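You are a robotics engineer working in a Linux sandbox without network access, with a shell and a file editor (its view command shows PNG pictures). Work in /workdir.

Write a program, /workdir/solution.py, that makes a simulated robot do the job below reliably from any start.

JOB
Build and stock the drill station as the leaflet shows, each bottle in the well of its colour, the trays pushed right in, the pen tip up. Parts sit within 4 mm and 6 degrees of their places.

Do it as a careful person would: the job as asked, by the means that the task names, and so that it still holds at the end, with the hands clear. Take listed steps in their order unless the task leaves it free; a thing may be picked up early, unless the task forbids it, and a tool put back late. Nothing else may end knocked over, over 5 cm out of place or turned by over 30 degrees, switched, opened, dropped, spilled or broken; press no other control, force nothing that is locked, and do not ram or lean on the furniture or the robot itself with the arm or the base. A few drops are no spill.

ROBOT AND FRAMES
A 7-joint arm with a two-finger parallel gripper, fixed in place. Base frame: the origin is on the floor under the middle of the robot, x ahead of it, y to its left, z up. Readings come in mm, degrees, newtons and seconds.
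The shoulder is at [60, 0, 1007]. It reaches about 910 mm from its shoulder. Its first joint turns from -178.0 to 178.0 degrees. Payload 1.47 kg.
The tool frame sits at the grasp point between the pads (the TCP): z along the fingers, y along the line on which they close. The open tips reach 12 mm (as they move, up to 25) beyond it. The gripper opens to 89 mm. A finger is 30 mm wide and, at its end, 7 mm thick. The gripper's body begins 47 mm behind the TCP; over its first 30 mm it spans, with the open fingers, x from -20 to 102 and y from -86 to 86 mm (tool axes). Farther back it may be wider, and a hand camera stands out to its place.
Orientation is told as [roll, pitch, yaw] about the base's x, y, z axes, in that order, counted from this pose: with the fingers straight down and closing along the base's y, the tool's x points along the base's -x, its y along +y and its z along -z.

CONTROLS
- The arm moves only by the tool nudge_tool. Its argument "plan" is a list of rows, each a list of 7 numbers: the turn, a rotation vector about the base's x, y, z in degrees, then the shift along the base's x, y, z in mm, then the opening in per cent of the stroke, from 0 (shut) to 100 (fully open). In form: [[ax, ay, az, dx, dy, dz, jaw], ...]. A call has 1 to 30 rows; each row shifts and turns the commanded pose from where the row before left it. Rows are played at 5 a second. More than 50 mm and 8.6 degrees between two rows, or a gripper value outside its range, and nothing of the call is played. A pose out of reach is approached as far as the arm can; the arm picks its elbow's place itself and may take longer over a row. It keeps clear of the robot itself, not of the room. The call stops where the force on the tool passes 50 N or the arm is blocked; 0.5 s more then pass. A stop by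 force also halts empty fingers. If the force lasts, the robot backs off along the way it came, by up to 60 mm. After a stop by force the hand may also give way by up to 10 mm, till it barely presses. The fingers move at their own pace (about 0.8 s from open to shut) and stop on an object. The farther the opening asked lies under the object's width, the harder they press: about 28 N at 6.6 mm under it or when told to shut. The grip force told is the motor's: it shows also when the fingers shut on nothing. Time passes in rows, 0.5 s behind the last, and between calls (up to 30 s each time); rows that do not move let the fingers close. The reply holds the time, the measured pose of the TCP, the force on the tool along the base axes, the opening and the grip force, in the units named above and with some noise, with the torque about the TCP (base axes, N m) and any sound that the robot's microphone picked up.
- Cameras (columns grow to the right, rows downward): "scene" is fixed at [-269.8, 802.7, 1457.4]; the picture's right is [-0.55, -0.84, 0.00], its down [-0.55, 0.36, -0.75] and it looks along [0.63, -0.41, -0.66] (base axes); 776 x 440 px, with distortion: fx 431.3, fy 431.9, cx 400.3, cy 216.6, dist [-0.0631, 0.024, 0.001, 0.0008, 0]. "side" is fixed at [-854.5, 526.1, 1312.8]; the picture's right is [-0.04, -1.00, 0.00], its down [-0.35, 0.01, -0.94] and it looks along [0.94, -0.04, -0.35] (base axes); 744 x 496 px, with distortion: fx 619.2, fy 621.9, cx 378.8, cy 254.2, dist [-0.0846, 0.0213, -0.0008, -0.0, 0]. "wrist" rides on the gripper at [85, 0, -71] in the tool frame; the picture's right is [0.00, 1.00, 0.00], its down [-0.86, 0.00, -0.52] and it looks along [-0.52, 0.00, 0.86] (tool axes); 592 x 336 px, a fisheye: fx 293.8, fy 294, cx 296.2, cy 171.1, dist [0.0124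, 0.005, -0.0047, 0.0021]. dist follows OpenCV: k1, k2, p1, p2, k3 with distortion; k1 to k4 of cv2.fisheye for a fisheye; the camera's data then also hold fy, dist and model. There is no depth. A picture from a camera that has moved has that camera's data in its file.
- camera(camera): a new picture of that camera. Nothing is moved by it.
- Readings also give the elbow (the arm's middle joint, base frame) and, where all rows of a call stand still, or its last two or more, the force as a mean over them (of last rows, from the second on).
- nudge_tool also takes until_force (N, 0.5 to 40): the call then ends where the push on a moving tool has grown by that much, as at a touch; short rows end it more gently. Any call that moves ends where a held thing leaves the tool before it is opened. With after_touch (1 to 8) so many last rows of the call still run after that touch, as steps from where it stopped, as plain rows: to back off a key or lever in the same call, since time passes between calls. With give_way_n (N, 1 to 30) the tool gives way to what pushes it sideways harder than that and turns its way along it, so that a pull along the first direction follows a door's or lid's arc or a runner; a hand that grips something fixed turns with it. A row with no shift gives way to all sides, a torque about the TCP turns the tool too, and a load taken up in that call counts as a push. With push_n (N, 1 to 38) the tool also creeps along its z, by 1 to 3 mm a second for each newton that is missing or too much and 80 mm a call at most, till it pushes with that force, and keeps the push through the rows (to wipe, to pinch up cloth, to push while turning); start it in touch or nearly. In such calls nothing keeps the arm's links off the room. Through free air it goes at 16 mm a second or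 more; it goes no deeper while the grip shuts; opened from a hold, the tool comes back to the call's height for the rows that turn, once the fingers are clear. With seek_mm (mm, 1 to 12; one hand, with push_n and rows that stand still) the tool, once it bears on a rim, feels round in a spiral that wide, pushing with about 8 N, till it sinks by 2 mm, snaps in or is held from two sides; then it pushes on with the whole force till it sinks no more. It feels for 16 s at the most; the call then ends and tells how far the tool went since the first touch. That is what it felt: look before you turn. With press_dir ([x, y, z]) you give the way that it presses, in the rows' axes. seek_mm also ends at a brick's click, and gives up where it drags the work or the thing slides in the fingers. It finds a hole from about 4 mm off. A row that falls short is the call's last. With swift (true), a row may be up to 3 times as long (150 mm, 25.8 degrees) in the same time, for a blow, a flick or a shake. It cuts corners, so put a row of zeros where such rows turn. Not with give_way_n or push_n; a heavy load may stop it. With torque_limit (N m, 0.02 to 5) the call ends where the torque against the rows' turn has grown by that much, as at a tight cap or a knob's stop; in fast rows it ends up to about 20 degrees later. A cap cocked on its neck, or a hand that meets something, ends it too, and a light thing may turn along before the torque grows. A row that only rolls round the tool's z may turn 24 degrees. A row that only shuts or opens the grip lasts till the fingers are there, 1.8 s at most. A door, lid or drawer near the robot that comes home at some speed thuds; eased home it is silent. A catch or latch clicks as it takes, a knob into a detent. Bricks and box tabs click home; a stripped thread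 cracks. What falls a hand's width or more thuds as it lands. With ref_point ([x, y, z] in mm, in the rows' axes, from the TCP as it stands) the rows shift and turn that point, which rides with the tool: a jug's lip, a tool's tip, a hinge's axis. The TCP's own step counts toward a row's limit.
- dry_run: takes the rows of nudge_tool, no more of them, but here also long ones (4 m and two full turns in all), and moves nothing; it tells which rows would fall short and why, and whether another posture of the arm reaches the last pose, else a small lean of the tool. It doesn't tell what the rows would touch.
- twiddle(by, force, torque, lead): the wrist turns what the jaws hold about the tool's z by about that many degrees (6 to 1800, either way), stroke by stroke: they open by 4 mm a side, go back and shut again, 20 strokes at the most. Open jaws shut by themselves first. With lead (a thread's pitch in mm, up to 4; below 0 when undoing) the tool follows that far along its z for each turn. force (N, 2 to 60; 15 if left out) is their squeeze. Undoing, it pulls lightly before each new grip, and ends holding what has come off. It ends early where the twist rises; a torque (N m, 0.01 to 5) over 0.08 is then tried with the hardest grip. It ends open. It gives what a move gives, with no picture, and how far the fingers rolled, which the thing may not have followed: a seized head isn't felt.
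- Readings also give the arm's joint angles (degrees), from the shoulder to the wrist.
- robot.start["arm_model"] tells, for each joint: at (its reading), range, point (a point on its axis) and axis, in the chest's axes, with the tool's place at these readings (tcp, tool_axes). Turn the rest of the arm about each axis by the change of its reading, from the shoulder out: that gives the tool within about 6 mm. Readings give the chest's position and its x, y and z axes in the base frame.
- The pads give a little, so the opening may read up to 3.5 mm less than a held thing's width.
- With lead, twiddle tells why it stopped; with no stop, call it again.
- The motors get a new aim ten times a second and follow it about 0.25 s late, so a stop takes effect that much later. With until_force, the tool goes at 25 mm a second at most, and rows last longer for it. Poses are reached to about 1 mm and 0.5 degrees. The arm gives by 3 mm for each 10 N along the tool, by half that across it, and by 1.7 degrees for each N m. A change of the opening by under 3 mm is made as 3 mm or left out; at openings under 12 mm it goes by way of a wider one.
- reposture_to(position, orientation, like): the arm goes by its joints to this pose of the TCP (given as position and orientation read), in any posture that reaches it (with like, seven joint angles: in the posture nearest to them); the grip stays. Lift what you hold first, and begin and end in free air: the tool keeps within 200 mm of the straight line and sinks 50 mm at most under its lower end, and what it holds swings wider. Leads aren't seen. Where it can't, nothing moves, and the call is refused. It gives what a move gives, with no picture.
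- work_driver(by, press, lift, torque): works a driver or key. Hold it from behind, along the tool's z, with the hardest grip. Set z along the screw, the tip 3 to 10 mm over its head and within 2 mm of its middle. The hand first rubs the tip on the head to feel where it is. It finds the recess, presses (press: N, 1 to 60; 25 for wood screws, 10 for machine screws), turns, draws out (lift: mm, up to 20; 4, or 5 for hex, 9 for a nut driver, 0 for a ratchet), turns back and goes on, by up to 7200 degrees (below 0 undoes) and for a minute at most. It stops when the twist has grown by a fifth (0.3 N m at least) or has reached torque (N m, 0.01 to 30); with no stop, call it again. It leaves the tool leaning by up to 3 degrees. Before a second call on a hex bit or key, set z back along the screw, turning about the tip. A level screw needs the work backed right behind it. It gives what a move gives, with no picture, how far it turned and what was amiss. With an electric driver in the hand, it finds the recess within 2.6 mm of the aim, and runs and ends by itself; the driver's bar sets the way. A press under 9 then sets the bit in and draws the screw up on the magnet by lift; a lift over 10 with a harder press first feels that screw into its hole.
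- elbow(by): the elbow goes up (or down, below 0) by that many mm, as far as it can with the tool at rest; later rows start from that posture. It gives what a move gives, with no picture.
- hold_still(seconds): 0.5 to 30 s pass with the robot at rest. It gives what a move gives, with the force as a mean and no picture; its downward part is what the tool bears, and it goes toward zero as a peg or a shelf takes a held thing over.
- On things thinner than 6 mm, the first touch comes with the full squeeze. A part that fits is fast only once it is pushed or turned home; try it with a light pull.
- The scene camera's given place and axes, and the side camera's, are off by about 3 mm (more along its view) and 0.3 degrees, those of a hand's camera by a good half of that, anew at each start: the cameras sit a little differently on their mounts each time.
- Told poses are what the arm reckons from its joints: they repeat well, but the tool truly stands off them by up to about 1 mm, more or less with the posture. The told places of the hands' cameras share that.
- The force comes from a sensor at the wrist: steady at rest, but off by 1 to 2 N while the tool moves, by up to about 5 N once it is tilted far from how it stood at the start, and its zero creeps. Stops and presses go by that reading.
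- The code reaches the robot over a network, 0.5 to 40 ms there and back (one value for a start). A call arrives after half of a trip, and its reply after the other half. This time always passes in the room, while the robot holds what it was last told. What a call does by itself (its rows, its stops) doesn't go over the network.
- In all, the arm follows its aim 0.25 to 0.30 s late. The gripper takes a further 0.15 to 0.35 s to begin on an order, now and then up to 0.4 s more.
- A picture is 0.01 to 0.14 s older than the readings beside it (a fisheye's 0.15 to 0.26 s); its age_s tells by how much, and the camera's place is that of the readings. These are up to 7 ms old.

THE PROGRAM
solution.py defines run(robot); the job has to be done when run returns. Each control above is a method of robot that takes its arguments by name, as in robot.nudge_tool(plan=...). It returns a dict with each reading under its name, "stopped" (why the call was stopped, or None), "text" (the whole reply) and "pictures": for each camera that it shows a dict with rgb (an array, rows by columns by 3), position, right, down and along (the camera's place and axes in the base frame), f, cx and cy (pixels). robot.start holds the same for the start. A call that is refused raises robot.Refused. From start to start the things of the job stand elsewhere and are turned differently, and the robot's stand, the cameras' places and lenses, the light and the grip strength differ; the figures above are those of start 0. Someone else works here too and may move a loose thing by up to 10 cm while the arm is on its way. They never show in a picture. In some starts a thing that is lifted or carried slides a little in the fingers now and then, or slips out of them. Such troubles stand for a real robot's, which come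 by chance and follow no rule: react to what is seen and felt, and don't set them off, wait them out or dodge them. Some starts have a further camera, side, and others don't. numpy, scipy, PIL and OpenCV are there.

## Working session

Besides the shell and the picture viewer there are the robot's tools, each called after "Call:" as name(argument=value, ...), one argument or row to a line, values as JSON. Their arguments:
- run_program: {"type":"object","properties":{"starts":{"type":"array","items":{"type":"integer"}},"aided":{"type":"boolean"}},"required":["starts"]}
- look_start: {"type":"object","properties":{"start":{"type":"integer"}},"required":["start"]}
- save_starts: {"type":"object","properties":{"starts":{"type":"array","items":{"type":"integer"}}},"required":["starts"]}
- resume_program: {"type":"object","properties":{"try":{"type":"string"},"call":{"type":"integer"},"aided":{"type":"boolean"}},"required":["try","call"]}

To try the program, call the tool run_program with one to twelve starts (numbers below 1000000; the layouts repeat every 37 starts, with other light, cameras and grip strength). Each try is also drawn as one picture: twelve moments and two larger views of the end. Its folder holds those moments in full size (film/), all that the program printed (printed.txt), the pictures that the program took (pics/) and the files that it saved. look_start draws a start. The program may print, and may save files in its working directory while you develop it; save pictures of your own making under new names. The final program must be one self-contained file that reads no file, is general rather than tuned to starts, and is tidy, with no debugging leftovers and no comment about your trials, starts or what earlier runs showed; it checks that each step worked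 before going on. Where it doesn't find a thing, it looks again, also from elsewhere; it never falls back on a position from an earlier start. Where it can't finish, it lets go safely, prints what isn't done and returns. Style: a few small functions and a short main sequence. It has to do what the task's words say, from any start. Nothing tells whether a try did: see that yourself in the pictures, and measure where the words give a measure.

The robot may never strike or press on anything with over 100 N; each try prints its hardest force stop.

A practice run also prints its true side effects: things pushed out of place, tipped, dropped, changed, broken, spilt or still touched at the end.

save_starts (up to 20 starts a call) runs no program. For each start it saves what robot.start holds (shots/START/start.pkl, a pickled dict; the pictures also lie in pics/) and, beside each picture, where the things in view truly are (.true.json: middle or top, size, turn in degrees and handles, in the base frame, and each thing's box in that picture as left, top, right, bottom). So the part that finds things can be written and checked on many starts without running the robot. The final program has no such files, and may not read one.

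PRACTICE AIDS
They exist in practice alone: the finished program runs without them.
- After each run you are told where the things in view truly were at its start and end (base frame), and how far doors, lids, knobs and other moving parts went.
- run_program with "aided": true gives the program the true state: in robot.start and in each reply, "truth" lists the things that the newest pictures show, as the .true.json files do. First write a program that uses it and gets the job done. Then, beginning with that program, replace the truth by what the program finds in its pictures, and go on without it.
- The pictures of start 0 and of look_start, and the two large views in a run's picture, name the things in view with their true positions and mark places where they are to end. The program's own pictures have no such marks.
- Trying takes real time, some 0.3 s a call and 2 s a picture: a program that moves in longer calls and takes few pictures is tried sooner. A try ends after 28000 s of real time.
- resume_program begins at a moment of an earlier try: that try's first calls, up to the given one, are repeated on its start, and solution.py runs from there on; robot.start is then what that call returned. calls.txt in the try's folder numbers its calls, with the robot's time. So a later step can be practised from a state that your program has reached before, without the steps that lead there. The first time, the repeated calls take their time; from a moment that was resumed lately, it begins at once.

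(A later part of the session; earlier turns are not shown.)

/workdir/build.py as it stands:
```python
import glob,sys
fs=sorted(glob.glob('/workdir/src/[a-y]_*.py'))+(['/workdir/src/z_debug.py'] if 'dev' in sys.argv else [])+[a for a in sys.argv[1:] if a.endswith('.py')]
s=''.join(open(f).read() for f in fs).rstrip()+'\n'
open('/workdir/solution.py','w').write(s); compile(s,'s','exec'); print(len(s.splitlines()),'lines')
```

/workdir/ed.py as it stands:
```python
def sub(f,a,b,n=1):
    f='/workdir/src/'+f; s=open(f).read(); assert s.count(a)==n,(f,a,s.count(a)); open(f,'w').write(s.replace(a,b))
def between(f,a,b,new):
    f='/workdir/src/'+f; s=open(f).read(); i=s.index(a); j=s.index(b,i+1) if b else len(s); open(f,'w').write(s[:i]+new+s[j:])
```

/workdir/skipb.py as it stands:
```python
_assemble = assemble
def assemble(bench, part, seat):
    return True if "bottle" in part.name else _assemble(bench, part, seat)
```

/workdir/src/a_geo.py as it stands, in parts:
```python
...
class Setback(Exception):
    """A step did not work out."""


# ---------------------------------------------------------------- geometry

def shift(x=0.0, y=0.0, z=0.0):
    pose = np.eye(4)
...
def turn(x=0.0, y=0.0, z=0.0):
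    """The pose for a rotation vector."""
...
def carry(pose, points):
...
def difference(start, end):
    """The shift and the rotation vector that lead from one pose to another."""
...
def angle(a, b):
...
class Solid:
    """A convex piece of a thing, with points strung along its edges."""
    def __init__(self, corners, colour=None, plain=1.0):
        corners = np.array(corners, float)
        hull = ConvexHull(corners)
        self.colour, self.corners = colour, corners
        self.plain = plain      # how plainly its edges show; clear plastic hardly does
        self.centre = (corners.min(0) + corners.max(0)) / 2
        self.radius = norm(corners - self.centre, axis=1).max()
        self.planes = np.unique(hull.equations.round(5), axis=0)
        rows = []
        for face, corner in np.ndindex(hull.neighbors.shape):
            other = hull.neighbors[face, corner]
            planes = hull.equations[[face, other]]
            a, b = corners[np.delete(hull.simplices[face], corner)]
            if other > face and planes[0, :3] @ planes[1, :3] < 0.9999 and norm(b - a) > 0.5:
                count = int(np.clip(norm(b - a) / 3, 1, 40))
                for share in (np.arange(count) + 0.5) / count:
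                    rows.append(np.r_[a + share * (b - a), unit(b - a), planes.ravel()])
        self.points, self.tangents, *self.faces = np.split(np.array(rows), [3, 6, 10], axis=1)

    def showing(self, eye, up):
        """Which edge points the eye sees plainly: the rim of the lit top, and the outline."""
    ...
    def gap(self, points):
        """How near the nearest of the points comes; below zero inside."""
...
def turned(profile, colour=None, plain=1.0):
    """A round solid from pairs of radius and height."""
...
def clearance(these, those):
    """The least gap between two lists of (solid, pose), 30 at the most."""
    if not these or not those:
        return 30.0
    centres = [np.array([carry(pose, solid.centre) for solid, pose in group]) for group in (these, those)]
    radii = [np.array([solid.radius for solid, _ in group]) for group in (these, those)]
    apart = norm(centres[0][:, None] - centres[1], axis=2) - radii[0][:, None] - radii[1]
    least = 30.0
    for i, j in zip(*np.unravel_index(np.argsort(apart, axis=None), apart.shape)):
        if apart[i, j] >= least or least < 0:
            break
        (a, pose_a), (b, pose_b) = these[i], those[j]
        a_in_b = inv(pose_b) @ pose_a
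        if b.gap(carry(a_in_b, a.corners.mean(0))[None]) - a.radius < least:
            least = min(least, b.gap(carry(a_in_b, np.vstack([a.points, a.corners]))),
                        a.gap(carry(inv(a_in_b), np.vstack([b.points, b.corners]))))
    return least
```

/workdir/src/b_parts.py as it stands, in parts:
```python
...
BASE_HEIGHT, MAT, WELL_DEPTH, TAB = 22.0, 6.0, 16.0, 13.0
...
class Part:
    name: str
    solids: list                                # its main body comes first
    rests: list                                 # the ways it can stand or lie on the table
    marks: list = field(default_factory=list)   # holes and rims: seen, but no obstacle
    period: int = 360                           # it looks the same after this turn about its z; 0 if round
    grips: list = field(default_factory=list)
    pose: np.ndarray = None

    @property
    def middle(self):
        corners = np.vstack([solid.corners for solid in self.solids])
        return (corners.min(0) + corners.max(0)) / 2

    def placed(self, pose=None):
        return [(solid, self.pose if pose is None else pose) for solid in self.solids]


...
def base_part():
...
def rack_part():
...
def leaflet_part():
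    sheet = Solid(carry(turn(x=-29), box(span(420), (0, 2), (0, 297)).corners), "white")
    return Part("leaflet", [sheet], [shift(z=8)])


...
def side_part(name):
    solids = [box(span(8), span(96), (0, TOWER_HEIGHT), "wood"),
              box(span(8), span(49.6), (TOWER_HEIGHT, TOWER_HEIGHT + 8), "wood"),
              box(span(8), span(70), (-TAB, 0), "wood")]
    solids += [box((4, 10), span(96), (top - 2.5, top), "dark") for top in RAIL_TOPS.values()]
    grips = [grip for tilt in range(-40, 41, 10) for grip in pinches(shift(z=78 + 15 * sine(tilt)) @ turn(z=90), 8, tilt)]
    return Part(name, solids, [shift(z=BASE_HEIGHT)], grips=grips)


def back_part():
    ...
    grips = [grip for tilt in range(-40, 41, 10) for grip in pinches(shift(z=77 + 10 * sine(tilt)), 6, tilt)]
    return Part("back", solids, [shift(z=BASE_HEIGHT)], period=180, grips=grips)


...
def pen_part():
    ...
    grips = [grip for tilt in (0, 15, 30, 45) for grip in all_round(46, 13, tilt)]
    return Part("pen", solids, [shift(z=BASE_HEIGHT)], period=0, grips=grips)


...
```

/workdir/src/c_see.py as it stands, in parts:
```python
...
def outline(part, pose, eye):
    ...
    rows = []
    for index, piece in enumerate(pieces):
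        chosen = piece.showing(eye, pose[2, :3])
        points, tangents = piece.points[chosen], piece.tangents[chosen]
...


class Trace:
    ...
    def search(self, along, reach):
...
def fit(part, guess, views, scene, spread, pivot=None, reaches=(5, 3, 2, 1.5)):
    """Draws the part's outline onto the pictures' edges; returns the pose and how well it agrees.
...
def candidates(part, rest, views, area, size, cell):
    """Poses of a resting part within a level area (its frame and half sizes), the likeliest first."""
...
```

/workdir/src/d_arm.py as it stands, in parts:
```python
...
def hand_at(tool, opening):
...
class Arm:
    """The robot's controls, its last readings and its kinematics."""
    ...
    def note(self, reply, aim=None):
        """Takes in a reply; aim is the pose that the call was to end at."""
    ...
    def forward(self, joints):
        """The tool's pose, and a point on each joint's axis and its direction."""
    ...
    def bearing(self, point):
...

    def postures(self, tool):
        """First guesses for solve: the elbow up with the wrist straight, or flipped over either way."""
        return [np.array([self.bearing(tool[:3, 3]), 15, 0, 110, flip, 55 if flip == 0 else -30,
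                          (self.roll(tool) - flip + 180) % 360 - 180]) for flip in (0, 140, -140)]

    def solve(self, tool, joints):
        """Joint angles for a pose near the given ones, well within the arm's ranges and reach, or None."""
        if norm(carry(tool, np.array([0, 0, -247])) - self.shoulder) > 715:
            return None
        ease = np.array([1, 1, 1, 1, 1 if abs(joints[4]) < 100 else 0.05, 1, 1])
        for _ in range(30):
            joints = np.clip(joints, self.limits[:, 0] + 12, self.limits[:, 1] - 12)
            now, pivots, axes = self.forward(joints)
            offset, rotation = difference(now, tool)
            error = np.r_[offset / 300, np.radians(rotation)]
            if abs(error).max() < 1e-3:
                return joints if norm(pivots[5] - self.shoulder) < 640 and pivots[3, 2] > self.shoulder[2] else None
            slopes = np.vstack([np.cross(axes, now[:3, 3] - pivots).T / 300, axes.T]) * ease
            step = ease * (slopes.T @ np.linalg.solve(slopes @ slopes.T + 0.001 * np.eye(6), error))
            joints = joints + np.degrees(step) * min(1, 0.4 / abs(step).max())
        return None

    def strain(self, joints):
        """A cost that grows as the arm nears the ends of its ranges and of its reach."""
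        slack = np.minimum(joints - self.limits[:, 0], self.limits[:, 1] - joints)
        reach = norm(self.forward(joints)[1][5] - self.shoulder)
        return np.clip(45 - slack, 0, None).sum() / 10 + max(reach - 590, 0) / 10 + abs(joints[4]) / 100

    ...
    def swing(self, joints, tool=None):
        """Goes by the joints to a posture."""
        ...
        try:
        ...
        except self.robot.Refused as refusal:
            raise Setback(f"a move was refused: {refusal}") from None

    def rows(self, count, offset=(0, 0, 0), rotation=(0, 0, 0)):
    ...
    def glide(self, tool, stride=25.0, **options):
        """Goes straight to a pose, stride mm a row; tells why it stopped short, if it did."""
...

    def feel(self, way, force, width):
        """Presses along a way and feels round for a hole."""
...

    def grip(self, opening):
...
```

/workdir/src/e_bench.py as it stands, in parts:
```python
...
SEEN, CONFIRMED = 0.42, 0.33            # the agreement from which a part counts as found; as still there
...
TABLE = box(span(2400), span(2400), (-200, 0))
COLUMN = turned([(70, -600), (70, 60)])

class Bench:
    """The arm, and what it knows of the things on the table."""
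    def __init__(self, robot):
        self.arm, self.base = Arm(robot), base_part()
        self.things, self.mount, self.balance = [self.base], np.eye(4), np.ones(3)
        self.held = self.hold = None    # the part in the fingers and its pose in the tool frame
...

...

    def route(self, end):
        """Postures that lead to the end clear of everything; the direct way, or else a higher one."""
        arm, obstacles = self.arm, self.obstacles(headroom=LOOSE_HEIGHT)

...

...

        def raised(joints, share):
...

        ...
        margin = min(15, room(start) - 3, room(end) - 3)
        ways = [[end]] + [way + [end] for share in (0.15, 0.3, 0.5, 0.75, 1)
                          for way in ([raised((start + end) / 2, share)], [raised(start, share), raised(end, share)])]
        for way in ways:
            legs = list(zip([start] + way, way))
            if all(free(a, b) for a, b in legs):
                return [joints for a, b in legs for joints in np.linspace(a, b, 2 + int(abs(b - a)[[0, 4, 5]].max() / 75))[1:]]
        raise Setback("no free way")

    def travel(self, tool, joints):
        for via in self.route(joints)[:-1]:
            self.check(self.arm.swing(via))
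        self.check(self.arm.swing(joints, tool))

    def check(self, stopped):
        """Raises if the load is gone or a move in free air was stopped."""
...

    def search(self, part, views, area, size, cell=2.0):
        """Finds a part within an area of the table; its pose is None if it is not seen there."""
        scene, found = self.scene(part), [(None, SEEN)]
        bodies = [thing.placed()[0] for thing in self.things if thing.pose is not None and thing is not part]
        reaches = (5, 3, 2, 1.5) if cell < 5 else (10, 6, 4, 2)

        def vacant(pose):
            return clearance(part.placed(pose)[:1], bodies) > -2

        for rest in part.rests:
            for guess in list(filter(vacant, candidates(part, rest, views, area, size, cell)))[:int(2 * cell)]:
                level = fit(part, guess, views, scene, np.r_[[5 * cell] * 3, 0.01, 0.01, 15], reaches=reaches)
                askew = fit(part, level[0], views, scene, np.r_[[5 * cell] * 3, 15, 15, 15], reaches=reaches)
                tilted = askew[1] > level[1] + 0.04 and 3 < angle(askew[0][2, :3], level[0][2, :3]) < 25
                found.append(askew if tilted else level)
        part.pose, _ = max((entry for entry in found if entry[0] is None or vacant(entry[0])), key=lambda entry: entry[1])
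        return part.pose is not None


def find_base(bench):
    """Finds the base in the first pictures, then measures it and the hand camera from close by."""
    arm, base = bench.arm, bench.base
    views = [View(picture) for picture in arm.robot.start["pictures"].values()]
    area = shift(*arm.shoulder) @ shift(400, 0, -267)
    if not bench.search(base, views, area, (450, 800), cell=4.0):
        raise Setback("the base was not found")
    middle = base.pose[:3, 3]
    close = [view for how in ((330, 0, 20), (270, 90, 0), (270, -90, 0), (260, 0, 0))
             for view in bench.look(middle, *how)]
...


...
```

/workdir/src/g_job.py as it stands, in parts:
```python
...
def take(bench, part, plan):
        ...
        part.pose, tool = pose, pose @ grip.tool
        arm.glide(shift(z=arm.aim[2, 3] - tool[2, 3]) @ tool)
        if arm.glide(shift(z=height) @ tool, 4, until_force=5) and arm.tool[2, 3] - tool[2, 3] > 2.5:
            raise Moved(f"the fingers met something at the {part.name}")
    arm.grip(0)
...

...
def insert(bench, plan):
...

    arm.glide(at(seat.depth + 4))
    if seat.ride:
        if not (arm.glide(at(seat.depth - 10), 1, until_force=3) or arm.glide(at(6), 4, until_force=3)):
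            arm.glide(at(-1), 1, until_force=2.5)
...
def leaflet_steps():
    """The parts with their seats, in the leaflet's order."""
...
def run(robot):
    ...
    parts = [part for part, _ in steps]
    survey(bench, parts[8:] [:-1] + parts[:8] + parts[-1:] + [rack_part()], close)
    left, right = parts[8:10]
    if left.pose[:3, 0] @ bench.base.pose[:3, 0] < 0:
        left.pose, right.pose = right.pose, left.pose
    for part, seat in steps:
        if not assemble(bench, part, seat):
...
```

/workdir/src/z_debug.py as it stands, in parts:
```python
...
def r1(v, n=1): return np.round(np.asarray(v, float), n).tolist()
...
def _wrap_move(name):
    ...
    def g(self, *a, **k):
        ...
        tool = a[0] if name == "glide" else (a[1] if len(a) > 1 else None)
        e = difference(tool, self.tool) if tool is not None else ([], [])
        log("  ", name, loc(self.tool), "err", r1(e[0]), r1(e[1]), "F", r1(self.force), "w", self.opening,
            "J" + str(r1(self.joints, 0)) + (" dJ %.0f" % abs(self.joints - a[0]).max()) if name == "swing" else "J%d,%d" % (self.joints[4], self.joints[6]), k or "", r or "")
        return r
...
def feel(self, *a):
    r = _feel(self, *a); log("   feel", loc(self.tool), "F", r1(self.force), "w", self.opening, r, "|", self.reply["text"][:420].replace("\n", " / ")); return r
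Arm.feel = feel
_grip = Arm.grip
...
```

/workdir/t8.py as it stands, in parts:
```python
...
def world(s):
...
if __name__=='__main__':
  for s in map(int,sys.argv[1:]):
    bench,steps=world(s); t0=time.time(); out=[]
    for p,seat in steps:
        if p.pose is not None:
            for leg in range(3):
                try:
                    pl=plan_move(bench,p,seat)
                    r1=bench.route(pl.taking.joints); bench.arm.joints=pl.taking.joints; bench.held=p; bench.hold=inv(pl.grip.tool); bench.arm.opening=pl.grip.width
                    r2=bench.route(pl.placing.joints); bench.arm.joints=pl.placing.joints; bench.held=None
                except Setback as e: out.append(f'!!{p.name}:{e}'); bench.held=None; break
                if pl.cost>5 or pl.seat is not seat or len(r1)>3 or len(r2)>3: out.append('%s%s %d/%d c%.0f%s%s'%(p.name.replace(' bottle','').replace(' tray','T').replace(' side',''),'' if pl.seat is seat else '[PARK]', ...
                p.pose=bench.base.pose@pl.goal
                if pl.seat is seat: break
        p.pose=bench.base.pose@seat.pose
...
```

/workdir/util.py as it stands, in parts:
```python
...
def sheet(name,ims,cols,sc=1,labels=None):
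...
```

```bash
cd /workdir; python - <<'E'
from ed import *
sub('a_geo.py','''        self.points, self.tangents, *self.faces = np.split(np.array(rows), [3, 6, 10], axis=1)
''','''        self.points, self.tangents, *self.faces = np.split(np.array(rows), [3, 6, 10], axis=1)
        self.probes = np.vstack([self.points, corners, corners.mean(0)])
''')
sub('a_geo.py','''        if b.gap(carry(a_in_b, a.corners.mean(0))[None]) - a.radius < least:
            least = min(least, b.gap(carry(a_in_b, np.vstack([a.points, a.corners]))),
                        a.gap(carry(inv(a_in_b), np.vstack([b.points, b.corners]))))''','''        if b.gap(carry(a_in_b, a.centre)[None]) - a.radius < least:
            least = min(least, b.gap(carry(a_in_b, a.probes)), a.gap(carry(inv(a_in_b), b.probes)))''')
sub('b_parts.py','''    return Part("leaflet", [sheet], [shift(z=8)])''','''    stand = Solid(np.vstack([sheet.corners, sheet.corners * (1, 1, 0)]) + (0, 1, 0), plain=0)
    return Part("leaflet", [sheet, stand], [shift(z=8)])''')
sub('b_parts.py','''    pose: np.ndarray = None

''','''    slots: tuple = ()                           # where along the rack it may stand
    pose: np.ndarray = None

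''')
sub('b_parts.py','return Part(name, solids, [shift(z=BASE_HEIGHT)], grips=grips)','return Part(name, solids, [shift(z=BASE_HEIGHT)], grips=grips, slots=(30, 90))')
sub('b_parts.py','[shift(z=BASE_HEIGHT)], period=180, grips=grips)','[shift(z=BASE_HEIGHT)], period=180, grips=grips, slots=(40,))')
sub('b_parts.py','[shift(z=BASE_HEIGHT)], period=0, grips=grips)','[shift(z=BASE_HEIGHT)], period=0, grips=grips, slots=(100,))')
sub('c_see.py','''        chosen = piece.showing(eye, pose[2, :3])''','''        chosen = piece.showing(eye, pose[2, :3]) & (piece.plain > 0)''')
between('d_arm.py','    def postures(self, tool):','    def strain','''    def postures(self, tool):
        """First guesses for solve: the elbow up with the wrist straight, or flipped over either way."""
        roll = self.roll(tool)
        wrists = [(0, 55, roll)] + [(flip, -30, (roll - flip + 180) % 360 - 180) for flip in (140, -140)]
        wrists += [(0, 55, -np.sign(roll) * 170)] * bool(abs(roll) > 160)
        return [np.array([self.bearing(tool[:3, 3]), 15, 0, 110, *wrist]) for wrist in wrists]

    def solve(self, tool, joints):
        """Joint angles for a pose near the given ones, well within the arm's ranges and reach, or None."""
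        if norm(carry(tool, np.array([0, 0, -247])) - self.shoulder) > 715:
            return None
        low, high = self.limits.T
        for count in range(40):
            now, pivots, axes = self.forward(joints)
            offset, rotation = difference(now, tool)
            error = np.r_[offset / 300, np.radians(rotation)]
            slopes = np.vstack([np.cross(axes, now[:3, 3] - pivots).T / 300, axes.T])
            relief = np.radians(np.clip(joints, low + 32, high - 32) - joints) * (count < 25)
            step = relief + slopes.T @ np.linalg.solve(slopes @ slopes.T + 1e-4 * np.eye(6), error - slopes @ relief)
            if abs(error).max() < 1e-3 and abs(step).max() < 0.01:
                easy = norm(pivots[5] - self.shoulder) < 640 and pivots[3, 2] > self.shoulder[2]
                return joints if easy and (joints > low + 12).all() and (joints < high - 12).all() else None
            joints = joints + np.degrees(step) * min(1, 0.4 / abs(step).max())
        return None

''')
sub('d_arm.py','''            raise Setback(f"a move was refused: {refusal}") from None''','''            raise Barred(f"a move was refused: {refusal}") from None''')
sub('a_geo.py','''    """A step did not work out."""
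''','''    """A step did not work out."""


class Barred(Setback):
    """The arm cannot go that way."""
''')
sub('e_bench.py','''    def route(self, end):
        """Postures that lead to the end clear of everything; the direct way, or else a higher one."""''','''    def route(self, end, least):
        """Postures that lead to the end clear of everything, the arm raised by at least this share."""''')
sub('e_bench.py','''        ways = [[end]] + [way + [end] for share in (0.15, 0.3, 0.5, 0.75, 1)
                          for way in ([raised((start + end) / 2, share)], [raised(start, share), raised(end, share)])]
        for way in ways:
            legs = list(zip([start] + way, way))''','''        ways = [[]] + [way for share in (0.15, 0.3, 0.5, 0.75, 1) if share >= least
                       for way in ([raised((start + end) / 2, share)], [raised(start, share), raised(end, share)])]
        for way in ways[2 * (least > 0):]:
            legs = list(zip([start] + way, way + [end]))''')
sub('e_bench.py','''        raise Setback("no free way")

    def travel(self, tool, joints):
        for via in self.route(joints)[:-1]:
            self.check(self.arm.swing(via))
        self.check(self.arm.swing(joints, tool))
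''','''        raise Barred("no free way")

    def travel(self, tool, joints):
        """Goes to a posture; by a higher way if the robot refuses the first."""
        for least in (0, 0.5, 1):
            try:
                for via in self.route(joints, least)[:-1]:
                    self.check(self.arm.swing(via))
                return self.check(self.arm.swing(joints, tool))
            except Barred:
                if least == 1:
                    raise
''')
between('e_bench.py','    def search(self, part','def find_base','''    def search(self, part, views, area, size, cell=2.0):
        """Finds a part in the rack or within an area of the table; its pose is None if it is not seen there."""
        scene = self.scene(part)
        spread, reaches = np.full(3, 5 * cell), (5, 3, 2, 1.5) if cell < 5 else (10, 6, 4, 2)

        def vacant(pose):
            return clearance(part.placed(pose)[:1], scene) > -2.5

        def settle(guess):
            level = fit(part, guess, views, scene, np.r_[spread, 0.01, 0.01, 15], reaches=reaches)
            askew = fit(part, level[0], views, scene, np.r_[spread, 15, 15, 15], reaches=reaches)
            return askew if askew[1] > level[1] + 0.04 and 3 < angle(askew[0][2, :3], level[0][2, :3]) < 25 else level

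        def best(guesses):
            found = [entry for entry in map(settle, guesses) if vacant(entry[0])]
            return max(found + [(None, SEEN)], key=lambda entry: entry[1])[0]

        part.pose = None
        if self.rack.pose is not None:
            part.pose = best(filter(vacant, (self.rack.pose @ shift(end * slot) @ turn(z=spin)
                                             for slot in part.slots for end in (-1, 1) for spin in (0, 180))))
        if part.pose is None:
            part.pose = best(guess for rest in part.rests for guess in
                             list(filter(vacant, candidates(part, rest, views, area, size, cell)))[:int(2 * cell)])
        return part.pose is not None


''')
sub('e_bench.py','''        self.arm, self.base = Arm(robot), base_part()
        self.things, self.mount, self.balance = [self.base], np.eye(4), np.ones(3)''','''        self.arm, self.base, self.rack = Arm(robot), base_part(), rack_part()
        self.things, self.mount, self.balance = [self.base], np.eye(4), np.ones(3)''')
sub('g_job.py','''parts[8:] [:-1] + parts[:8] + parts[-1:] + [rack_part()], close)
    left, right = parts[8:10]
    if left.pose[:3, 0] @ bench.base.pose[:3, 0] < 0:
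        left.pose, right.pose = right.pose, left.pose
''','''[bench.rack] + parts[8:-1] + parts[:8] + parts[-1:], close)
''')
E
sed -i 's/bench.route(pl.taking.joints)/bench.route(pl.taking.joints,0)/; s/bench.route(pl.placing.joints)/bench.route(pl.placing.joints,0)/' t8.py
python - <<'E'
s=open('/workdir/t8.py').read()
s=s.replace("        if p.pose is not None:\n            for leg","        if p.pose is not None and (len(ONLY)==0 or any(o in p.name for o in ONLY)):\n            for leg").replace("for s in map(int,sys.argv[1:]):","ONLY=[a for a in sys.argv[1:] if not a.isdigit()]\n  for s in [int(a) for a in sys.argv[1:] if a.isdigit()]:")
s=s.replace("                p.pose=bench.base.pose@pl.goal\n","                if ONLY: out.append(str(pl.placing.joints.round().astype(int).tolist()))\n                p.pose=bench.base.pose@pl.goal\n")
open('/workdir/t8.py','w').write(s)
E
(python t8.py 0 3 1 2 26 "blue tray" "teal tray" > /tmp/a.txt & python t8.py 16 4 5 6 7 "blue tray" "teal tray" > /tmp/b.txt; wait); cat /tmp/a.txt /tmp/b.txt
```

```text
0 3s blueT 25/25 c9 v12 | [51, -20, -1, 154, -1, 21, 1] | tealT 15/15 c9 v12 | [50, -15, 0, 147, 0, 33, 0]
3 2s blueT 25/25 c9 | [106, -27, -52, 149, -50, 32, 45] | tealT 15/15 c8 v12 | [55, -13, 0, 145, -4, 34, 11]
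1 3s blueT 15/15 c13fH v15 | [-122, 34, 141, 147, 145, -51, 42] | tealT 15/15 c14fH v55 | [-120, 34, 139, 148, 143, -50, 45]
2 9s blueT 15/15 c11fH v22 | [-131, 37, 138, 148, 145, -51, 30] | !!teal tray:no free way
26 16s !!blue tray:no grip leads from where the blue tray is to its place | tealT 15/15 c16f v22 | [-55, -41, 28, 156, -146, -53, 128]
16 3s blueT 15/15 c12fH v14 | [114, 39, -147, 153, -142, -55, -61] | tealT 15/15 c15f v55 | [53, -41, -36, 153, 144, -52, -142]
4 3s blueT 15/15 c11fH v14 | [-50, 24, 110, 130, 144, -49, 38] | tealT 15/15 c10 v42 | [43, -30, 0, 159, 0, 37, 0]
5 2s blueT 15/15 c9fH v14 | [-21, 19, 112, 131, 143, -51, 69] | tealT 15/15 c10 v32 | [72, -32, 2, 159, -10, 40, 36]
6 3s blueT 15/15 c12fH v24 | [121, 34, -140, 147, -145, -51, -41] | tealT 15/15 c15FfH v12 | [119, 34, -138, 148, -143, -50, -44]
7 3s blueT 25/25 c10f v13 | [109, -12, -26, 137, 145, -39, -114] | tealT 15/15 c10fH v35 | [-24, 18, 107, 131, 143, -49, 64]
```

```bash
cd /workdir; cat > t13.py <<'E'
from t8 import *
s=int(sys.argv[1]); bench,steps=world(s); arm=bench.arm
for p,seat in steps:
    if p.name==sys.argv[2]: break
    p.pose=bench.base.pose@seat.pose
print('shoulder',carry(inv(bench.base.pose),arm.shoulder).round())
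for g in p.grips:
    tool=bench.base.pose@seat.pose@g.tool; row=[]
    for d in (0,50,106):
      for up in (0,) if d<100 else (0,60,140):
        T=shift(*bench.base.pose[:3,:3]@[0,-d,3+up])@tool
        Q=[q for q in (arm.solve(T,x) for x in arm.postures(T)) if q is not None]
        c=clearance(hand_at(T,g.width+6),bench.scene(p)); cc=clearance(hand_at(T,g.width+6),[(COLUMN,shift(*arm.shoulder))])
        row.append('c%.0f/%.0f %s'%(c,cc,','.join('%s%.0f'%('f' if abs(q[4])>100 else 'n',q[3]) for q in Q)))
    print('lean %3.0f'%(np.degrees(np.arcsin(g.tool[1,2]))),'cam','far ' if g.tool[1,0]>0 else 'near','w',g.width,' | '.join(row))
E
python t13.py 26 "blue tray"
```

```text
shoulder [ -12. -395.  245.]
lean   0 cam far  w 13.8 c-2/30 n158,f130,f130 | c-4/30 n168,f141,f141 | c7/30  | c30/30 f150,f150 | c30/30 n162,f142,f142
lean   0 cam near w 13.8 c-16/30 n156,f130,f130,n155 | c11/30 n164,f141,f141,n164 | c30/17  | c30/19 f149,f149,n169 | c30/21 n160,f142,f142,n159
lean  15 cam far  w 13.8 c4/30 f145,f145 | c10/30 f155,f155 | c30/30 f166,f166 | c30/30 f162,f162 | c30/30 f153,f153
lean  15 cam near w 13.8 c4/30 n168,f145,f144,n167 | c30/30 f155,f155 | c30/-3 f166,f166 | c30/-3 f162,f162 | c30/-3 f153,f153
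lean  25 cam far  w 13.8 c5/30 f154,f155 | c24/30 f164,f164 | c30/-2  | c30/1  | c30/29 f159,f159
lean  25 cam near w 13.8 c5/30 f154,f155 | c30/30 f164,f164 | c30/-9  | c30/-9  | c30/-9 f159,f159
lean  32 cam far  w 13.8 c4/30 f161,f161 | c30/26  | c30/-26  | c30/-15  | c30/15 f164,f164
lean  32 cam near w 13.8 c4/30 f161,f161 | c30/26  | c30/-12  | c30/-12  | c30/-12 f164,f164
lean  40 cam far  w 13.8 c5/30  | c30/2  | c30/-54  | c30/-38  | c30/-13 
lean  40 cam near w 13.8 c5/30  | c30/2  | c30/-15  | c30/-15  | c30/-15 
lean -15 cam far  w 13.8 c-15/30 n143,f114,f114 | c-17/30 n153,f126,f126 | c-19/30 n164,f139,f139 | c17/30 n160,f137,f137 | c30/30 n151
lean -15 cam near w 13.8 c-15/30 f114,f114 | c-4/30 f126,f126 | c28/30 n161,f139,f139,n160 | c30/30 n157,f136,f136,n157 | c30/30 n149,n148
lean -30 cam far  w 13.8 c-16/30 n128,f97,f97 | c-19/30 n139,f111,f111 | c-3/30 n150,f125,f125 | c-4/30 n147,f125,f124 | c30/30 n139
lean -30 cam near w 13.8 c-16/30 n125,f96,f96,n125 | c-19/30 f111,f111 | c2/30 f125,f125 | c30/30 n145,f125,f125,n145 | c30/30 n137,n137
lean  25 cam near w 56 c-17/30 n163,f141,f141,n162 | c-6/30 f152,f152,n169 | c30/30 f162,f163 | c30/30 f158,f158 | c30/30 f150,f150
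lean  25 cam far  w 56 c-17/30 n167,f141,f141 | c-6/30 f152,f152 | c19/30 f162,f163 | c30/30 f159,f158 | c30/30 f150,f150
lean   0 cam near w 56 c-12/30 f115,f115 | c-16/30 n155,f127,f127,n154 | c13/30 n163,f140,f140,n163 | c30/30 n160,n159 | c30/30 n151,n151
lean   0 cam far  w 56 c-12/30 n146,f115,f115 | c-16/30 n156,f127,f127 | c-4/30 n167,f140,f140 | c30/30 n163 | c30/30 n154,f130,f130
lean -25 cam near w 56 c-14/30 n118,f85,f85,n118 | c-11/30 n130,f101,f101,n130 | c-9/30 f117,f117 | c22/30 f116,f116 | c30/30 n132,n131
lean -25 cam far  w 56 c-14/30 n121,f86,f86 | c-11/30 n132,f102,f102 | c-9/30 n144,f117,f117 | c-6/30 n141,f116,f116 | c30/30 n134
```

Call:
look_start(
  start=26,
)

```text
time_s: 0.0
position: [338.3, -279.8, 999.0]
orientation: [0.0, 0.0, 0.0]
force: [0.0, 0.0, 0.0]
wrist_torque: [0.0, 0.0, 0.0]
gripper_width: 88.8
grasp_force: 0.1
joint angles: [-46.3, -15.5, 1.0, 127.7, 0.3, 67.8, 134.6]
elbow: [41.0, 21.1, 1303.0]
chest position: [-0.0, -0.0, 1007.1]
chest axes: [[1.0, 0.0, 0.0], [0.0, 1.0, 0.0], [0.0, 0.0, 1.0]]
pictures: runs/012_start26/pics/000_scene.png, runs/012_start26/pics/000_wrist.png, runs/012_start26/pics/000_side.png
```

View /workdir/runs/012_start26/pics/000_scene.png

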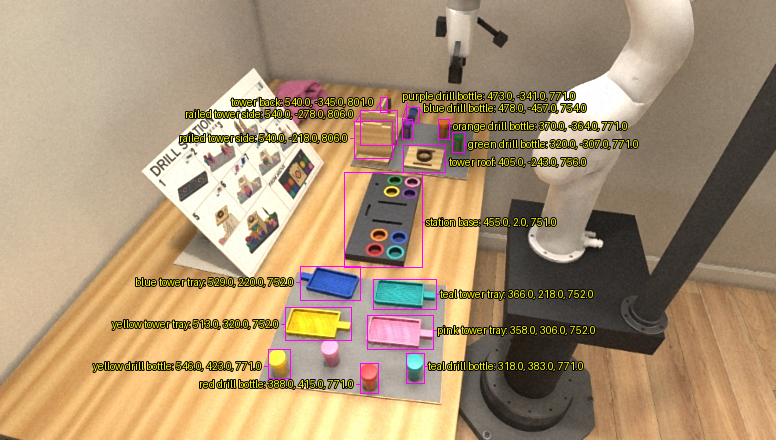

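View /workdir/runs/012_start26/pics/000_side.png

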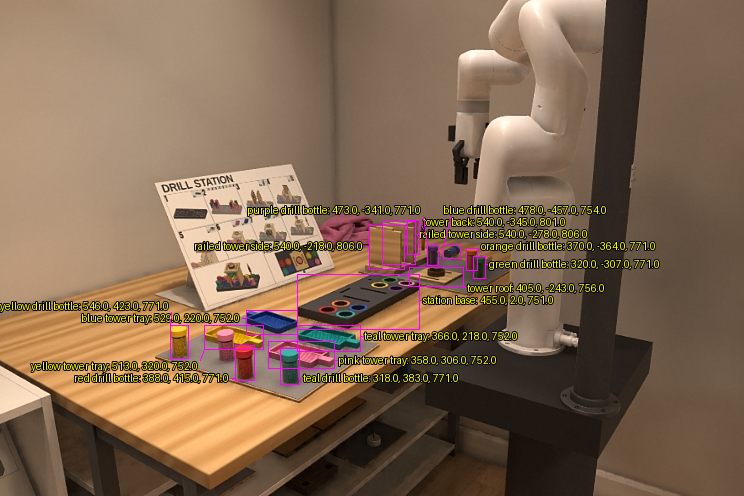

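```bash
cd /workdir; cat > x1.py <<'E'
def run(robot):
    bench = Bench(robot); arm = bench.arm; bench.base.pose = shift(455, 2, 762) @ turn(z=-91.5)
    p, seat = leaflet_steps()[12]; arm.grip(20)
    I = lambda q: [int(x) for x in q]
    for gi, kind in ((2, "f"), (3, "f"), (0, "f"), (1, "f"), (2, "n"), (3, "n"), (1, "n"), (0, "n")):
        g = p.grips[gi]; tool = bench.base.pose @ seat.pose @ g.tool
        at = lambda d, up: shift(*bench.base.pose[:3, :3] @ [0, -d, 3 + up]) @ tool
        T = at(0, 140)
        Q = [q for q in (arm.solve(T, x) for x in arm.postures(T)) if q is not None and (abs(q[4]) > 100) == (kind == "f")]
        print("lean %.0f" % np.degrees(np.arcsin(g.tool[1, 2])), "far" if g.tool[1, 0] > 0 else "near", kind, [I(q) for q in Q])
        if not Q: continue
        try:
            bench.travel(T, Q[0]); print("  at", I(arm.joints))
            for d, up in ((0, 0), (40, 0), (70, 0), (106, 0), (106, 60), (0, 140)):
                r = arm.glide(at(d, up), 6); e = difference(at(d, up), arm.tool)
                print("  ", d, up, I(arm.joints), r1(norm(e[0])), r1(norm(e[1])), (r or "")[:100])
        except Setback as e: print(e)
E
python build.py dev x1.py
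```

```text
1251 lines
```

Call:
run_program(
  starts=[26],
  aided=true,
)

```text
start 26: the program ran to its end; ended at 164 s after 53 calls; force stops 0; side effects: none; picture: runs/013_start26/film.png
truly, at the start (base frame, mm): station base middle [455.0, 2.0, 751.0], turned -88.0 degrees; railed tower side middle [540.0, -218.0, 806.0], turned -90.0 degrees; railed tower side middle [540.0, -278.0, 806.0], turned -90.0 degrees; tower back middle [540.0, -345.0, 801.0], turned -90.0 degrees; tower roof middle [405.0, -243.0, 756.0], turned -90.0 degrees; blue tower tray middle [529.0, 220.0, 752.0], turned 87.0 degrees; pink tower tray middle [358.0, 306.0, 752.0], turned -85.0 degrees; yellow tower tray middle [513.0, 320.0, 752.0], turned -85.0 degrees; teal tower tray middle [366.0, 218.0, 752.0], turned -85.0 degrees; red drill bottle middle [388.0, 415.0, 771.0], turned 83.0 degrees; orange drill bottle middle [370.0, -364.0, 771.0], turned -79.0 degrees; yellow drill bottle middle [546.0, 423.0, 771.0], turned 153.0 degrees; green drill bottle middle [320.0, -307.0, 771.0], turned 11.0 degrees; teal drill bottle middle [318.0, 383.0, 771.0], turned -85.0 degrees; blue drill bottle middle [478.0, -457.0, 754.0], turned 3.0 degrees; purple drill bottle middle [473.0, -341.0, 771.0], turned -61.0 degrees
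truly, at the end (base frame, mm): station base middle [455.0, 2.0, 751.0], turned -88.0 degrees; railed tower side middle [540.0, -218.0, 806.0], turned -90.0 degrees; railed tower side middle [540.0, -278.0, 806.0], turned -90.0 degrees; tower back middle [540.0, -345.0, 801.0], turned -90.0 degrees; tower roof middle [405.0, -243.0, 756.0], turned -90.0 degrees; blue tower tray middle [529.0, 220.0, 752.0], turned 87.0 degrees; pink tower tray middle [358.0, 306.0, 752.0], turned -85.0 degrees; yellow tower tray middle [513.0, 320.0, 752.0], turned -85.0 degrees; teal tower tray middle [366.0, 218.0, 752.0], turned -85.0 degrees; red drill bottle middle [388.0, 415.0, 771.0], turned 83.0 degrees; orange drill bottle middle [370.0, -364.0, 771.0], turned -79.0 degrees; yellow drill bottle middle [546.0, 423.0, 771.0], turned 153.0 degrees; green drill bottle middle [320.0, -307.0, 771.0], turned 11.0 degrees; teal drill bottle middle [318.0, 383.0, 771.0], turned -85.0 degrees; blue drill bottle middle [478.0, -457.0, 754.0], turned 3.0 degrees; purple drill bottle middle [473.0, -341.0, 771.0], turned -61.0 degrees
 1.5 0.2 
lean 15 near f [[74, -26, -53, 134, 144, -52, 42], [-73, -28, 54, 134, -145, -52, -37]]
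  at [72, -25, -53, 134, 147, -51, 39]
   0 0 [106, -10, -94, 145, 143, -23, 45] 1.1 0.2 
   40 0 [71, -10, -57, 153, 143, -22, 47] 1.5 0.2 
   70 0 [59, -16, -41, 160, 137, -23, 57] 1.2 0.2 
   106 0 [54, -23, -30, 168, 134, -25, 66] 1.4 0.2 
   106 60 [56, -36, -31, 162, 141, -42, 57] 1.6 0.2 
   0 140 [72, -25, -52, 133, 147, -51, 39] 1.4 0.2 
lean 0 far f [[-74, 30, 96, 120, 146, -67, -140], [75, 31, -97, 121, -145, -67, 143]]
  at [-73, 33, 98, 121, 143, -68, -137]
   0 0 [-56, 36, 74, 132, 130, -49, -126] 0.4 0.3 
   40 0 [-65, 32, 81, 140, 132, -45, -125] 0.8 0.1 
   70 0 [-72, 27, 88, 146, 136, -42, -127] 1.1 0.1 
   106 0 [-84, 26, 101, 153, 138, -39, -125] 1.2 0.2 
   106 60 [-95, 33, 117, 150, 142, -53, -127] 1.4 0.2 
   0 140 [-74, 33, 98, 121, 144, -68, -137] 1.8 0.2 
lean 0 near f []
lean 15 far n [[0, -41, 0, 160, 0, 46, 3]]
  at [0, -42, 0, 160, 0, 46, 3]
   0 0 [0, -16, 1, 171, -1, 9, 4] 0.6 0.1 
   40 0 [0, -27, 1, 179, -1, 12, 4] 0.9 0.1 
   70 0 [31, -46, -53, 180, -68, 34, 43] 0.6 0.1 
   106 0 [44, -83, -76, 181, -87, 73, 49] 24.1 0.1 
   106 60 [51, -109, -56, 180, -68, 99, 50] 0.6 0.2 
   0 140 [73, -81, -52, 154, -64, 88, 54] 1.1 0.1 
lean 15 near n [[45, -53, -40, 157, -42, 59, -144], [-50, -59, 45, 157, 48, 64, 144]]
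  at [44, -53, -39, 157, -41, 58, -144]
   0 0 [46, -24, -59, 166, -59, 21, -136] 1.1 0.4 
   40 0 [36, -34, -53, 174, -64, 26, -135] 0.6 0.4 
   70 0 [30, -46, -53, 180, -66, 34, -136] 1.0 0.3 
   106 0 [44, -82, -76, 180, -87, 72, -130] 24.6 0.2 
   106 60 [53, -109, -56, 180, -69, 101, -128] 0.6 0.4 
   0 140 [74, -82, -52, 154, -65, 89, -125] 1.0 0.3 
lean 0 near n [[61, -46, -51, 144, -36, 72, -145], [-65, -51, 54, 143, 41, 76, 145]]
  at [60, -45, -51, 144, -35, 71, -146]
   0 0 [71, -28, -76, 155, -45, 41, -145] 0.8 0.2 
   40 0 [59, -35, -67, 162, -49, 44, -142] 1.3 0.2 
   70 0 [52, -40, -62, 167, -51, 47, -141] 0.9 0.2 
   106 0 [42, -49, -56, 174, -53, 52, -141] 0.9 0.2 
   106 60 [42, -62, -45, 170, -42, 69, -143] 1.4 0.2 
   0 140 [58, -43, -49, 144, -33, 70, -148] 1.7 0.2 
lean 0 far n [[0, -27, 0, 147, 0, 60, 2]]
  at [1, -27, 0, 146, 0, 60, 2]
   0 0 [1, -8, 0, 158, 0, 30, 2] 0.9 0.2 
   40 0 [1, -16, 0, 165, 0, 31, 2] 1.6 0.1 
   70 0 [1, -24, 0, 171, 0, 32, 2] 1.4 0.1 
   106 0 [1, -34, 0, 178, 0, 36, 3] 1.1 0.1 
   106 60 [1, -48, 0, 172, 0, 55, 3] 1.7 0.0 
   0 140 [1, -27, 0, 146, 0, 60, 2] 1.8 0.1
```

```bash
cd /workdir; cat runs/013_start26/printed.txt
```

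```text
lean 15 far f [[74, -26, -53, 134, 145, -52, -138], [-73, -28, 54, 134, -144, -52, 142]]
  at [75, -27, -54, 134, 143, -53, -136]
   0 0 [106, -11, -93, 145, 140, -24, -131] 1.4 0.1 
   40 0 [73, -11, -58, 153, 140, -22, -128] 1.5 0.1 
   70 0 [62, -17, -43, 160, 134, -24, -118] 0.8 0.2 
   106 0 [56, -24, -31, 168, 132, -26, -110] 1.1 0.1 
   106 60 [58, -36, -32, 162, 139, -43, -120] 1.5 0.1 
   0 140 [74, -26, -53, 134, 145, -52, -138] 1.5 0.2 
lean 15 near f [[74, -26, -53, 134, 144, -52, 42], [-73, -28, 54, 134, -145, -52, -37]]
  at [72, -25, -53, 134, 147, -51, 39]
   0 0 [106, -10, -94, 145, 143, -23, 45] 1.1 0.2 
   40 0 [71, -10, -57, 153, 143, -22, 47] 1.5 0.2 
   70 0 [59, -16, -41, 160, 137, -23, 57] 1.2 0.2 
   106 0 [54, -23, -30, 168, 134, -25, 66] 1.4 0.2 
   106 60 [56, -36, -31, 162, 141, -42, 57] 1.6 0.2 
   0 140 [72, -25, -52, 133, 147, -51, 39] 1.4 0.2 
lean 0 far f [[-74, 30, 96, 120, 146, -67, -140], [75, 31, -97, 121, -145, -67, 143]]
  at [-73, 33, 98, 121, 143, -68, -137]
   0 0 [-56, 36, 74, 132, 130, -49, -126] 0.4 0.3 
   40 0 [-65, 32, 81, 140, 132, -45, -125] 0.8 0.1 
   70 0 [-72, 27, 88, 146, 136, -42, -127] 1.1 0.1 
   106 0 [-84, 26, 101, 153, 138, -39, -125] 1.2 0.2 
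   106 60 [-95, 33, 117, 150, 142, -53, -127] 1.4 0.2 
   0 140 [-74, 33, 98, 121, 144, -68, -137] 1.8 0.2 
lean 0 near f []
lean 15 far n [[0, -41, 0, 160, 0, 46, 3]]
  at [0, -42, 0, 160, 0, 46, 3]
   0 0 [0, -16, 1, 171, -1, 9, 4] 0.6 0.1 
   40 0 [0, -27, 1, 179, -1, 12, 4] 0.9 0.1 
   70 0 [31, -46, -53, 180, -68, 34, 43] 0.6 0.1 
   106 0 [44, -83, -76, 181, -87, 73, 49] 24.1 0.1 
   106 60 [51, -109, -56, 180, -68, 99, 50] 0.6 0.2 
   0 140 [73, -81, -52, 154, -64, 88, 54] 1.1 0.1 
lean 15 near n [[45, -53, -40, 157, -42, 59, -144], [-50, -59, 45, 157, 48, 64, 144]]
  at [44, -53, -39, 157, -41, 58, -144]
   0 0 [46, -24, -59, 166, -59, 21, -136] 1.1 0.4 
   40 0 [36, -34, -53, 174, -64, 26, -135] 0.6 0.4 
   70 0 [30, -46, -53, 180, -66, 34, -136] 1.0 0.3 
   106 0 [44, -82, -76, 180, -87, 72, -130] 24.6 0.2 
   106 60 [53, -109, -56, 180, -69, 101, -128] 0.6 0.4 
   0 140 [74, -82, -52, 154, -65, 89, -125] 1.0 0.3 
lean 0 near n [[61, -46, -51, 144, -36, 72, -145], [-65, -51, 54, 143, 41, 76, 145]]
  at [60, -45, -51, 144, -35, 71, -146]
   0 0 [71, -28, -76, 155, -45, 41, -145] 0.8 0.2 
   40 0 [59, -35, -67, 162, -49, 44, -142] 1.3 0.2 
   70 0 [52, -40, -62, 167, -51, 47, -141] 0.9 0.2 
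   106 0 [42, -49, -56, 174, -53, 52, -141] 0.9 0.2 
   106 60 [42, -62, -45, 170, -42, 69, -143] 1.4 0.2 
   0 140 [58, -43, -49, 144, -33, 70, -148] 1.7 0.2 
lean 0 far n [[0, -27, 0, 147, 0, 60, 2]]
  at [1, -27, 0, 146, 0, 60, 2]
   0 0 [1, -8, 0, 158, 0, 30, 2] 0.9 0.2 
   40 0 [1, -16, 0, 165, 0, 31, 2] 1.6 0.1 
   70 0 [1, -24, 0, 171, 0, 32, 2] 1.4 0.1 
   106 0 [1, -34, 0, 178, 0, 36, 3] 1.1 0.1 
   106 60 [1, -48, 0, 172, 0, 55, 3] 1.7 0.0 
   0 140 [1, -27, 0, 146, 0, 60, 2] 1.8 0.1 
```

```bash
cd /workdir; python - <<'E'
from ed import *
sub('d_arm.py','''                easy = norm(pivots[5] - self.shoulder) < 640 and pivots[3, 2] > self.shoulder[2]
                return joints if easy and (joints > low + 12).all() and (joints < high - 12).all() else None
''','''                if abs(joints[0] - self.bearing(pivots[5])) > 90:       # the same posture with the shoulder turned round
                    joints = np.r_[joints[0] % 360 - 180, -joints[1], joints[2] % 360 - 180, joints[3:]]
                easy = norm(pivots[5] - self.shoulder) < 640 and pivots[3, 2] > self.shoulder[2]
                return joints if easy and (joints > low + 9).all() and (joints < high - 9).all() else None
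''')
sub('e_bench.py','turned([(70, -600), (70, 60)])','turned([(60, -600), (60, 60)])')
sub('d_arm.py','''    def feel(self, way''','''    def trim(self):
        """Works off what the joints fall short of the aim."""
        for _ in range(3):
            offset, rotation = difference(self.tool, self.aim)
            if norm(offset) > 0.7:
                self.note(self.robot.nudge_tool(plan=self.rows(1, 0.7 * offset, 0.5 * rotation)), self.aim)

    def feel(self, way''')
sub('g_job.py','''    arm.glide(at(seat.depth + 4))
''','''    arm.glide(at(seat.depth + 4))
    arm.trim()
''')
sub('g_job.py','''        arm.glide(shift(z=arm.aim[2, 3] - tool[2, 3]) @ tool)
''','''        arm.glide(shift(z=arm.aim[2, 3] - tool[2, 3]) @ tool)
        arm.trim()
''')
sub('z_debug.py','''e = difference(tool, self.tool) if tool is not None else ([], [])''','''e = difference(inv(_B[0].base.pose) @ tool, inv(_B[0].base.pose) @ self.tool) if tool is not None else ([], [])''')
sub('z_debug.py','''k or "", r or "")''','''k.get("until_force", ""), (r or "").replace("stopped in row", "STOP")[:60].split(": the force on the tool changed")[0])''')
sub('z_debug.py','''self.reply["text"][:420].replace("\\n", " / ")''','''" / ".join(l for l in self.reply["text"].split("\\n") if ":" not in l or l.split(":")[0] not in "time_s position orientation force mean force wrist_torque gripper_width grasp_force joint angles elbow chest position chest axes")[-300:]''')
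E
(python t8.py 0 3 1 2 26 9 34 tray > /tmp/a.txt & python t8.py 16 4 5 6 7 8 10 tray > /tmp/b.txt; wait); cat /tmp/a.txt /tmp/b.txt | sed 's/ | \[/ [/g; s/, /,/g'; python build.py dev skipb.py
```

```text
0 5s blueT 25/25 c9 v12 [51,-20,-1,154,-1,21,1] | pinkT 15/15 c7 v12 [50,-16,0,146,0,35,0] | yellowT 15/15 c8 [50,-15,0,146,0,34,0] | tealT 15/15 c9 v12 [50,-15,0,147,0,33,0]
3 5s blueT 25/25 c9 [106,-27,-52,149,-50,32,45] | pinkT 15/15 c7 [57,-13,-2,144,-4,35,11] | yellowT 32/32 c12H [110,-32,-58,152,-71,29,-120] | tealT 15/15 c8 v12 [55,-13,0,145,-4,34,11]
1 5s blueT 25/25 c13fH v13 [40,-37,-22,154,146,-41,42] | pinkT 15/15 c11fH v32 [-63,-33,39,147,-145,-50,-46] | yellowT 15/15 c10f v22 [-63,-33,40,148,-144,-50,134] | tealT 15/15 c13fH v22 [-65,-34,41,148,-143,-50,-48]
2 13s blueT 15/15 c10fH v22 [-71,-31,36,148,-145,-52,-59] | pinkT 15/15 c13FfH v55 [-73,-32,37,148,-144,-51,-60] | yellowT 15/15 c10f v22 [-74,-32,38,149,-143,-51,119] | !!teal tray:no free way
26 19s !!blue tray:no free way | !!pink tray:no grip leads from where the pink tray is to its place | yellowT 15/15 c12f v12 [-54,-41,28,156,-147,-53,129] | tealT 15/15 c16FfH v12 [-55,-41,28,156,-146,-53,-52]
9 5s blueT 15/15 c11fH v12 [-49,-41,43,148,-145,-53,-22] | pinkT 15/15 c11fH v23 [73,-31,-34,149,144,-53,70] | yellowT 15/15 c10fH v33 [75,-31,-35,149,143,-53,72] | tealT 15/15 c15f v32 [-60,-50,48,152,-134,-58,145]
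34 12s blueT 15/15 c12fH v12 [-63,-34,33,150,-145,-52,-57] | pinkT 15/15 c12fH v33 [-62,-34,33,151,-145,-52,-57] | yellowT 15/15 c10f v22 [-63,-34,33,151,-145,-51,122] | !!teal tray:no grip leads from where the teal tray is to its place
16 6s blueT 15/15 c11fH v12 [52,-41,-35,152,146,-53,36] | pinkT 15/15 c13f v32 [-60,-36,30,152,-146,-52,124] | yellowT 25/25 c13fH v23 [38,-46,-23,160,147,-44,34] | tealT 15/15 c15f v45 [53,-41,-36,153,144,-52,-142]
4 12s blueT 25/25 c10 [89,-53,-49,162,-59,45,41] | pinkT 15/15 c9fH v13 [-45,-23,70,130,-144,-48,-39] | yellowT[PARK] 0/0 c6H v23 [31,-4,0,138,0,45,78] | yellowT 15/15 c9fH v13 [-45,-23,71,131,-144,-48,-39] | tealT 15/15 c10 v52 [43,-30,0,159,0,37,0]
5 10s blueT 15/15 c9H [80,-33,-7,158,-17,43,-139] | pinkT 15/15 c9 [77,-32,-4,158,-14,42,39] | !!yellow tray:no free way | tealT 15/15 c10 v12 [72,-32,2,159,-10,40,36]
6 5s blueT 15/15 c13fH v23 [63,-33,-39,147,145,-51,46] | pinkT 15/15 c12fH v33 [63,-33,-40,147,145,-50,47] | yellowT 15/15 c10fH v33 [64,-33,-40,148,144,-50,48] | tealT 15/15 c14FfH v46 [65,-33,-41,148,143,-50,49]
7 5s blueT 25/25 c10f v13 [109,-12,-26,137,145,-39,-114] | pinkT 15/15 c9 v31 [70,-31,-4,157,-13,41,35] | yellowT 15/15 c9 [67,-31,-1,158,-11,40,33] | tealT 15/15 c11H v12 [74,-30,-8,158,-17,40,-143]
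8 4s blueT 25/25 c11f v12 [-14,-34,46,146,-133,-43,135] | pinkT 15/15 c9 v21 [54,-39,-2,163,-5,41,11] | yellowT 15/15 c9 [53,-38,0,163,-3,40,10] | tealT 15/15 c11 v12 [52,-38,0,163,-3,40,10]
10 4s blueT 25/25 c10f v23 [99,-9,-15,136,147,-41,-108] | pinkT 15/15 c9 v31 [72,-31,-4,157,-15,42,44] | yellowT 15/15 c9 [69,-31,0,157,-13,41,42] | tealT 15/15 c11 v12 [66,-30,2,158,-11,40,41]
1248 lines
```

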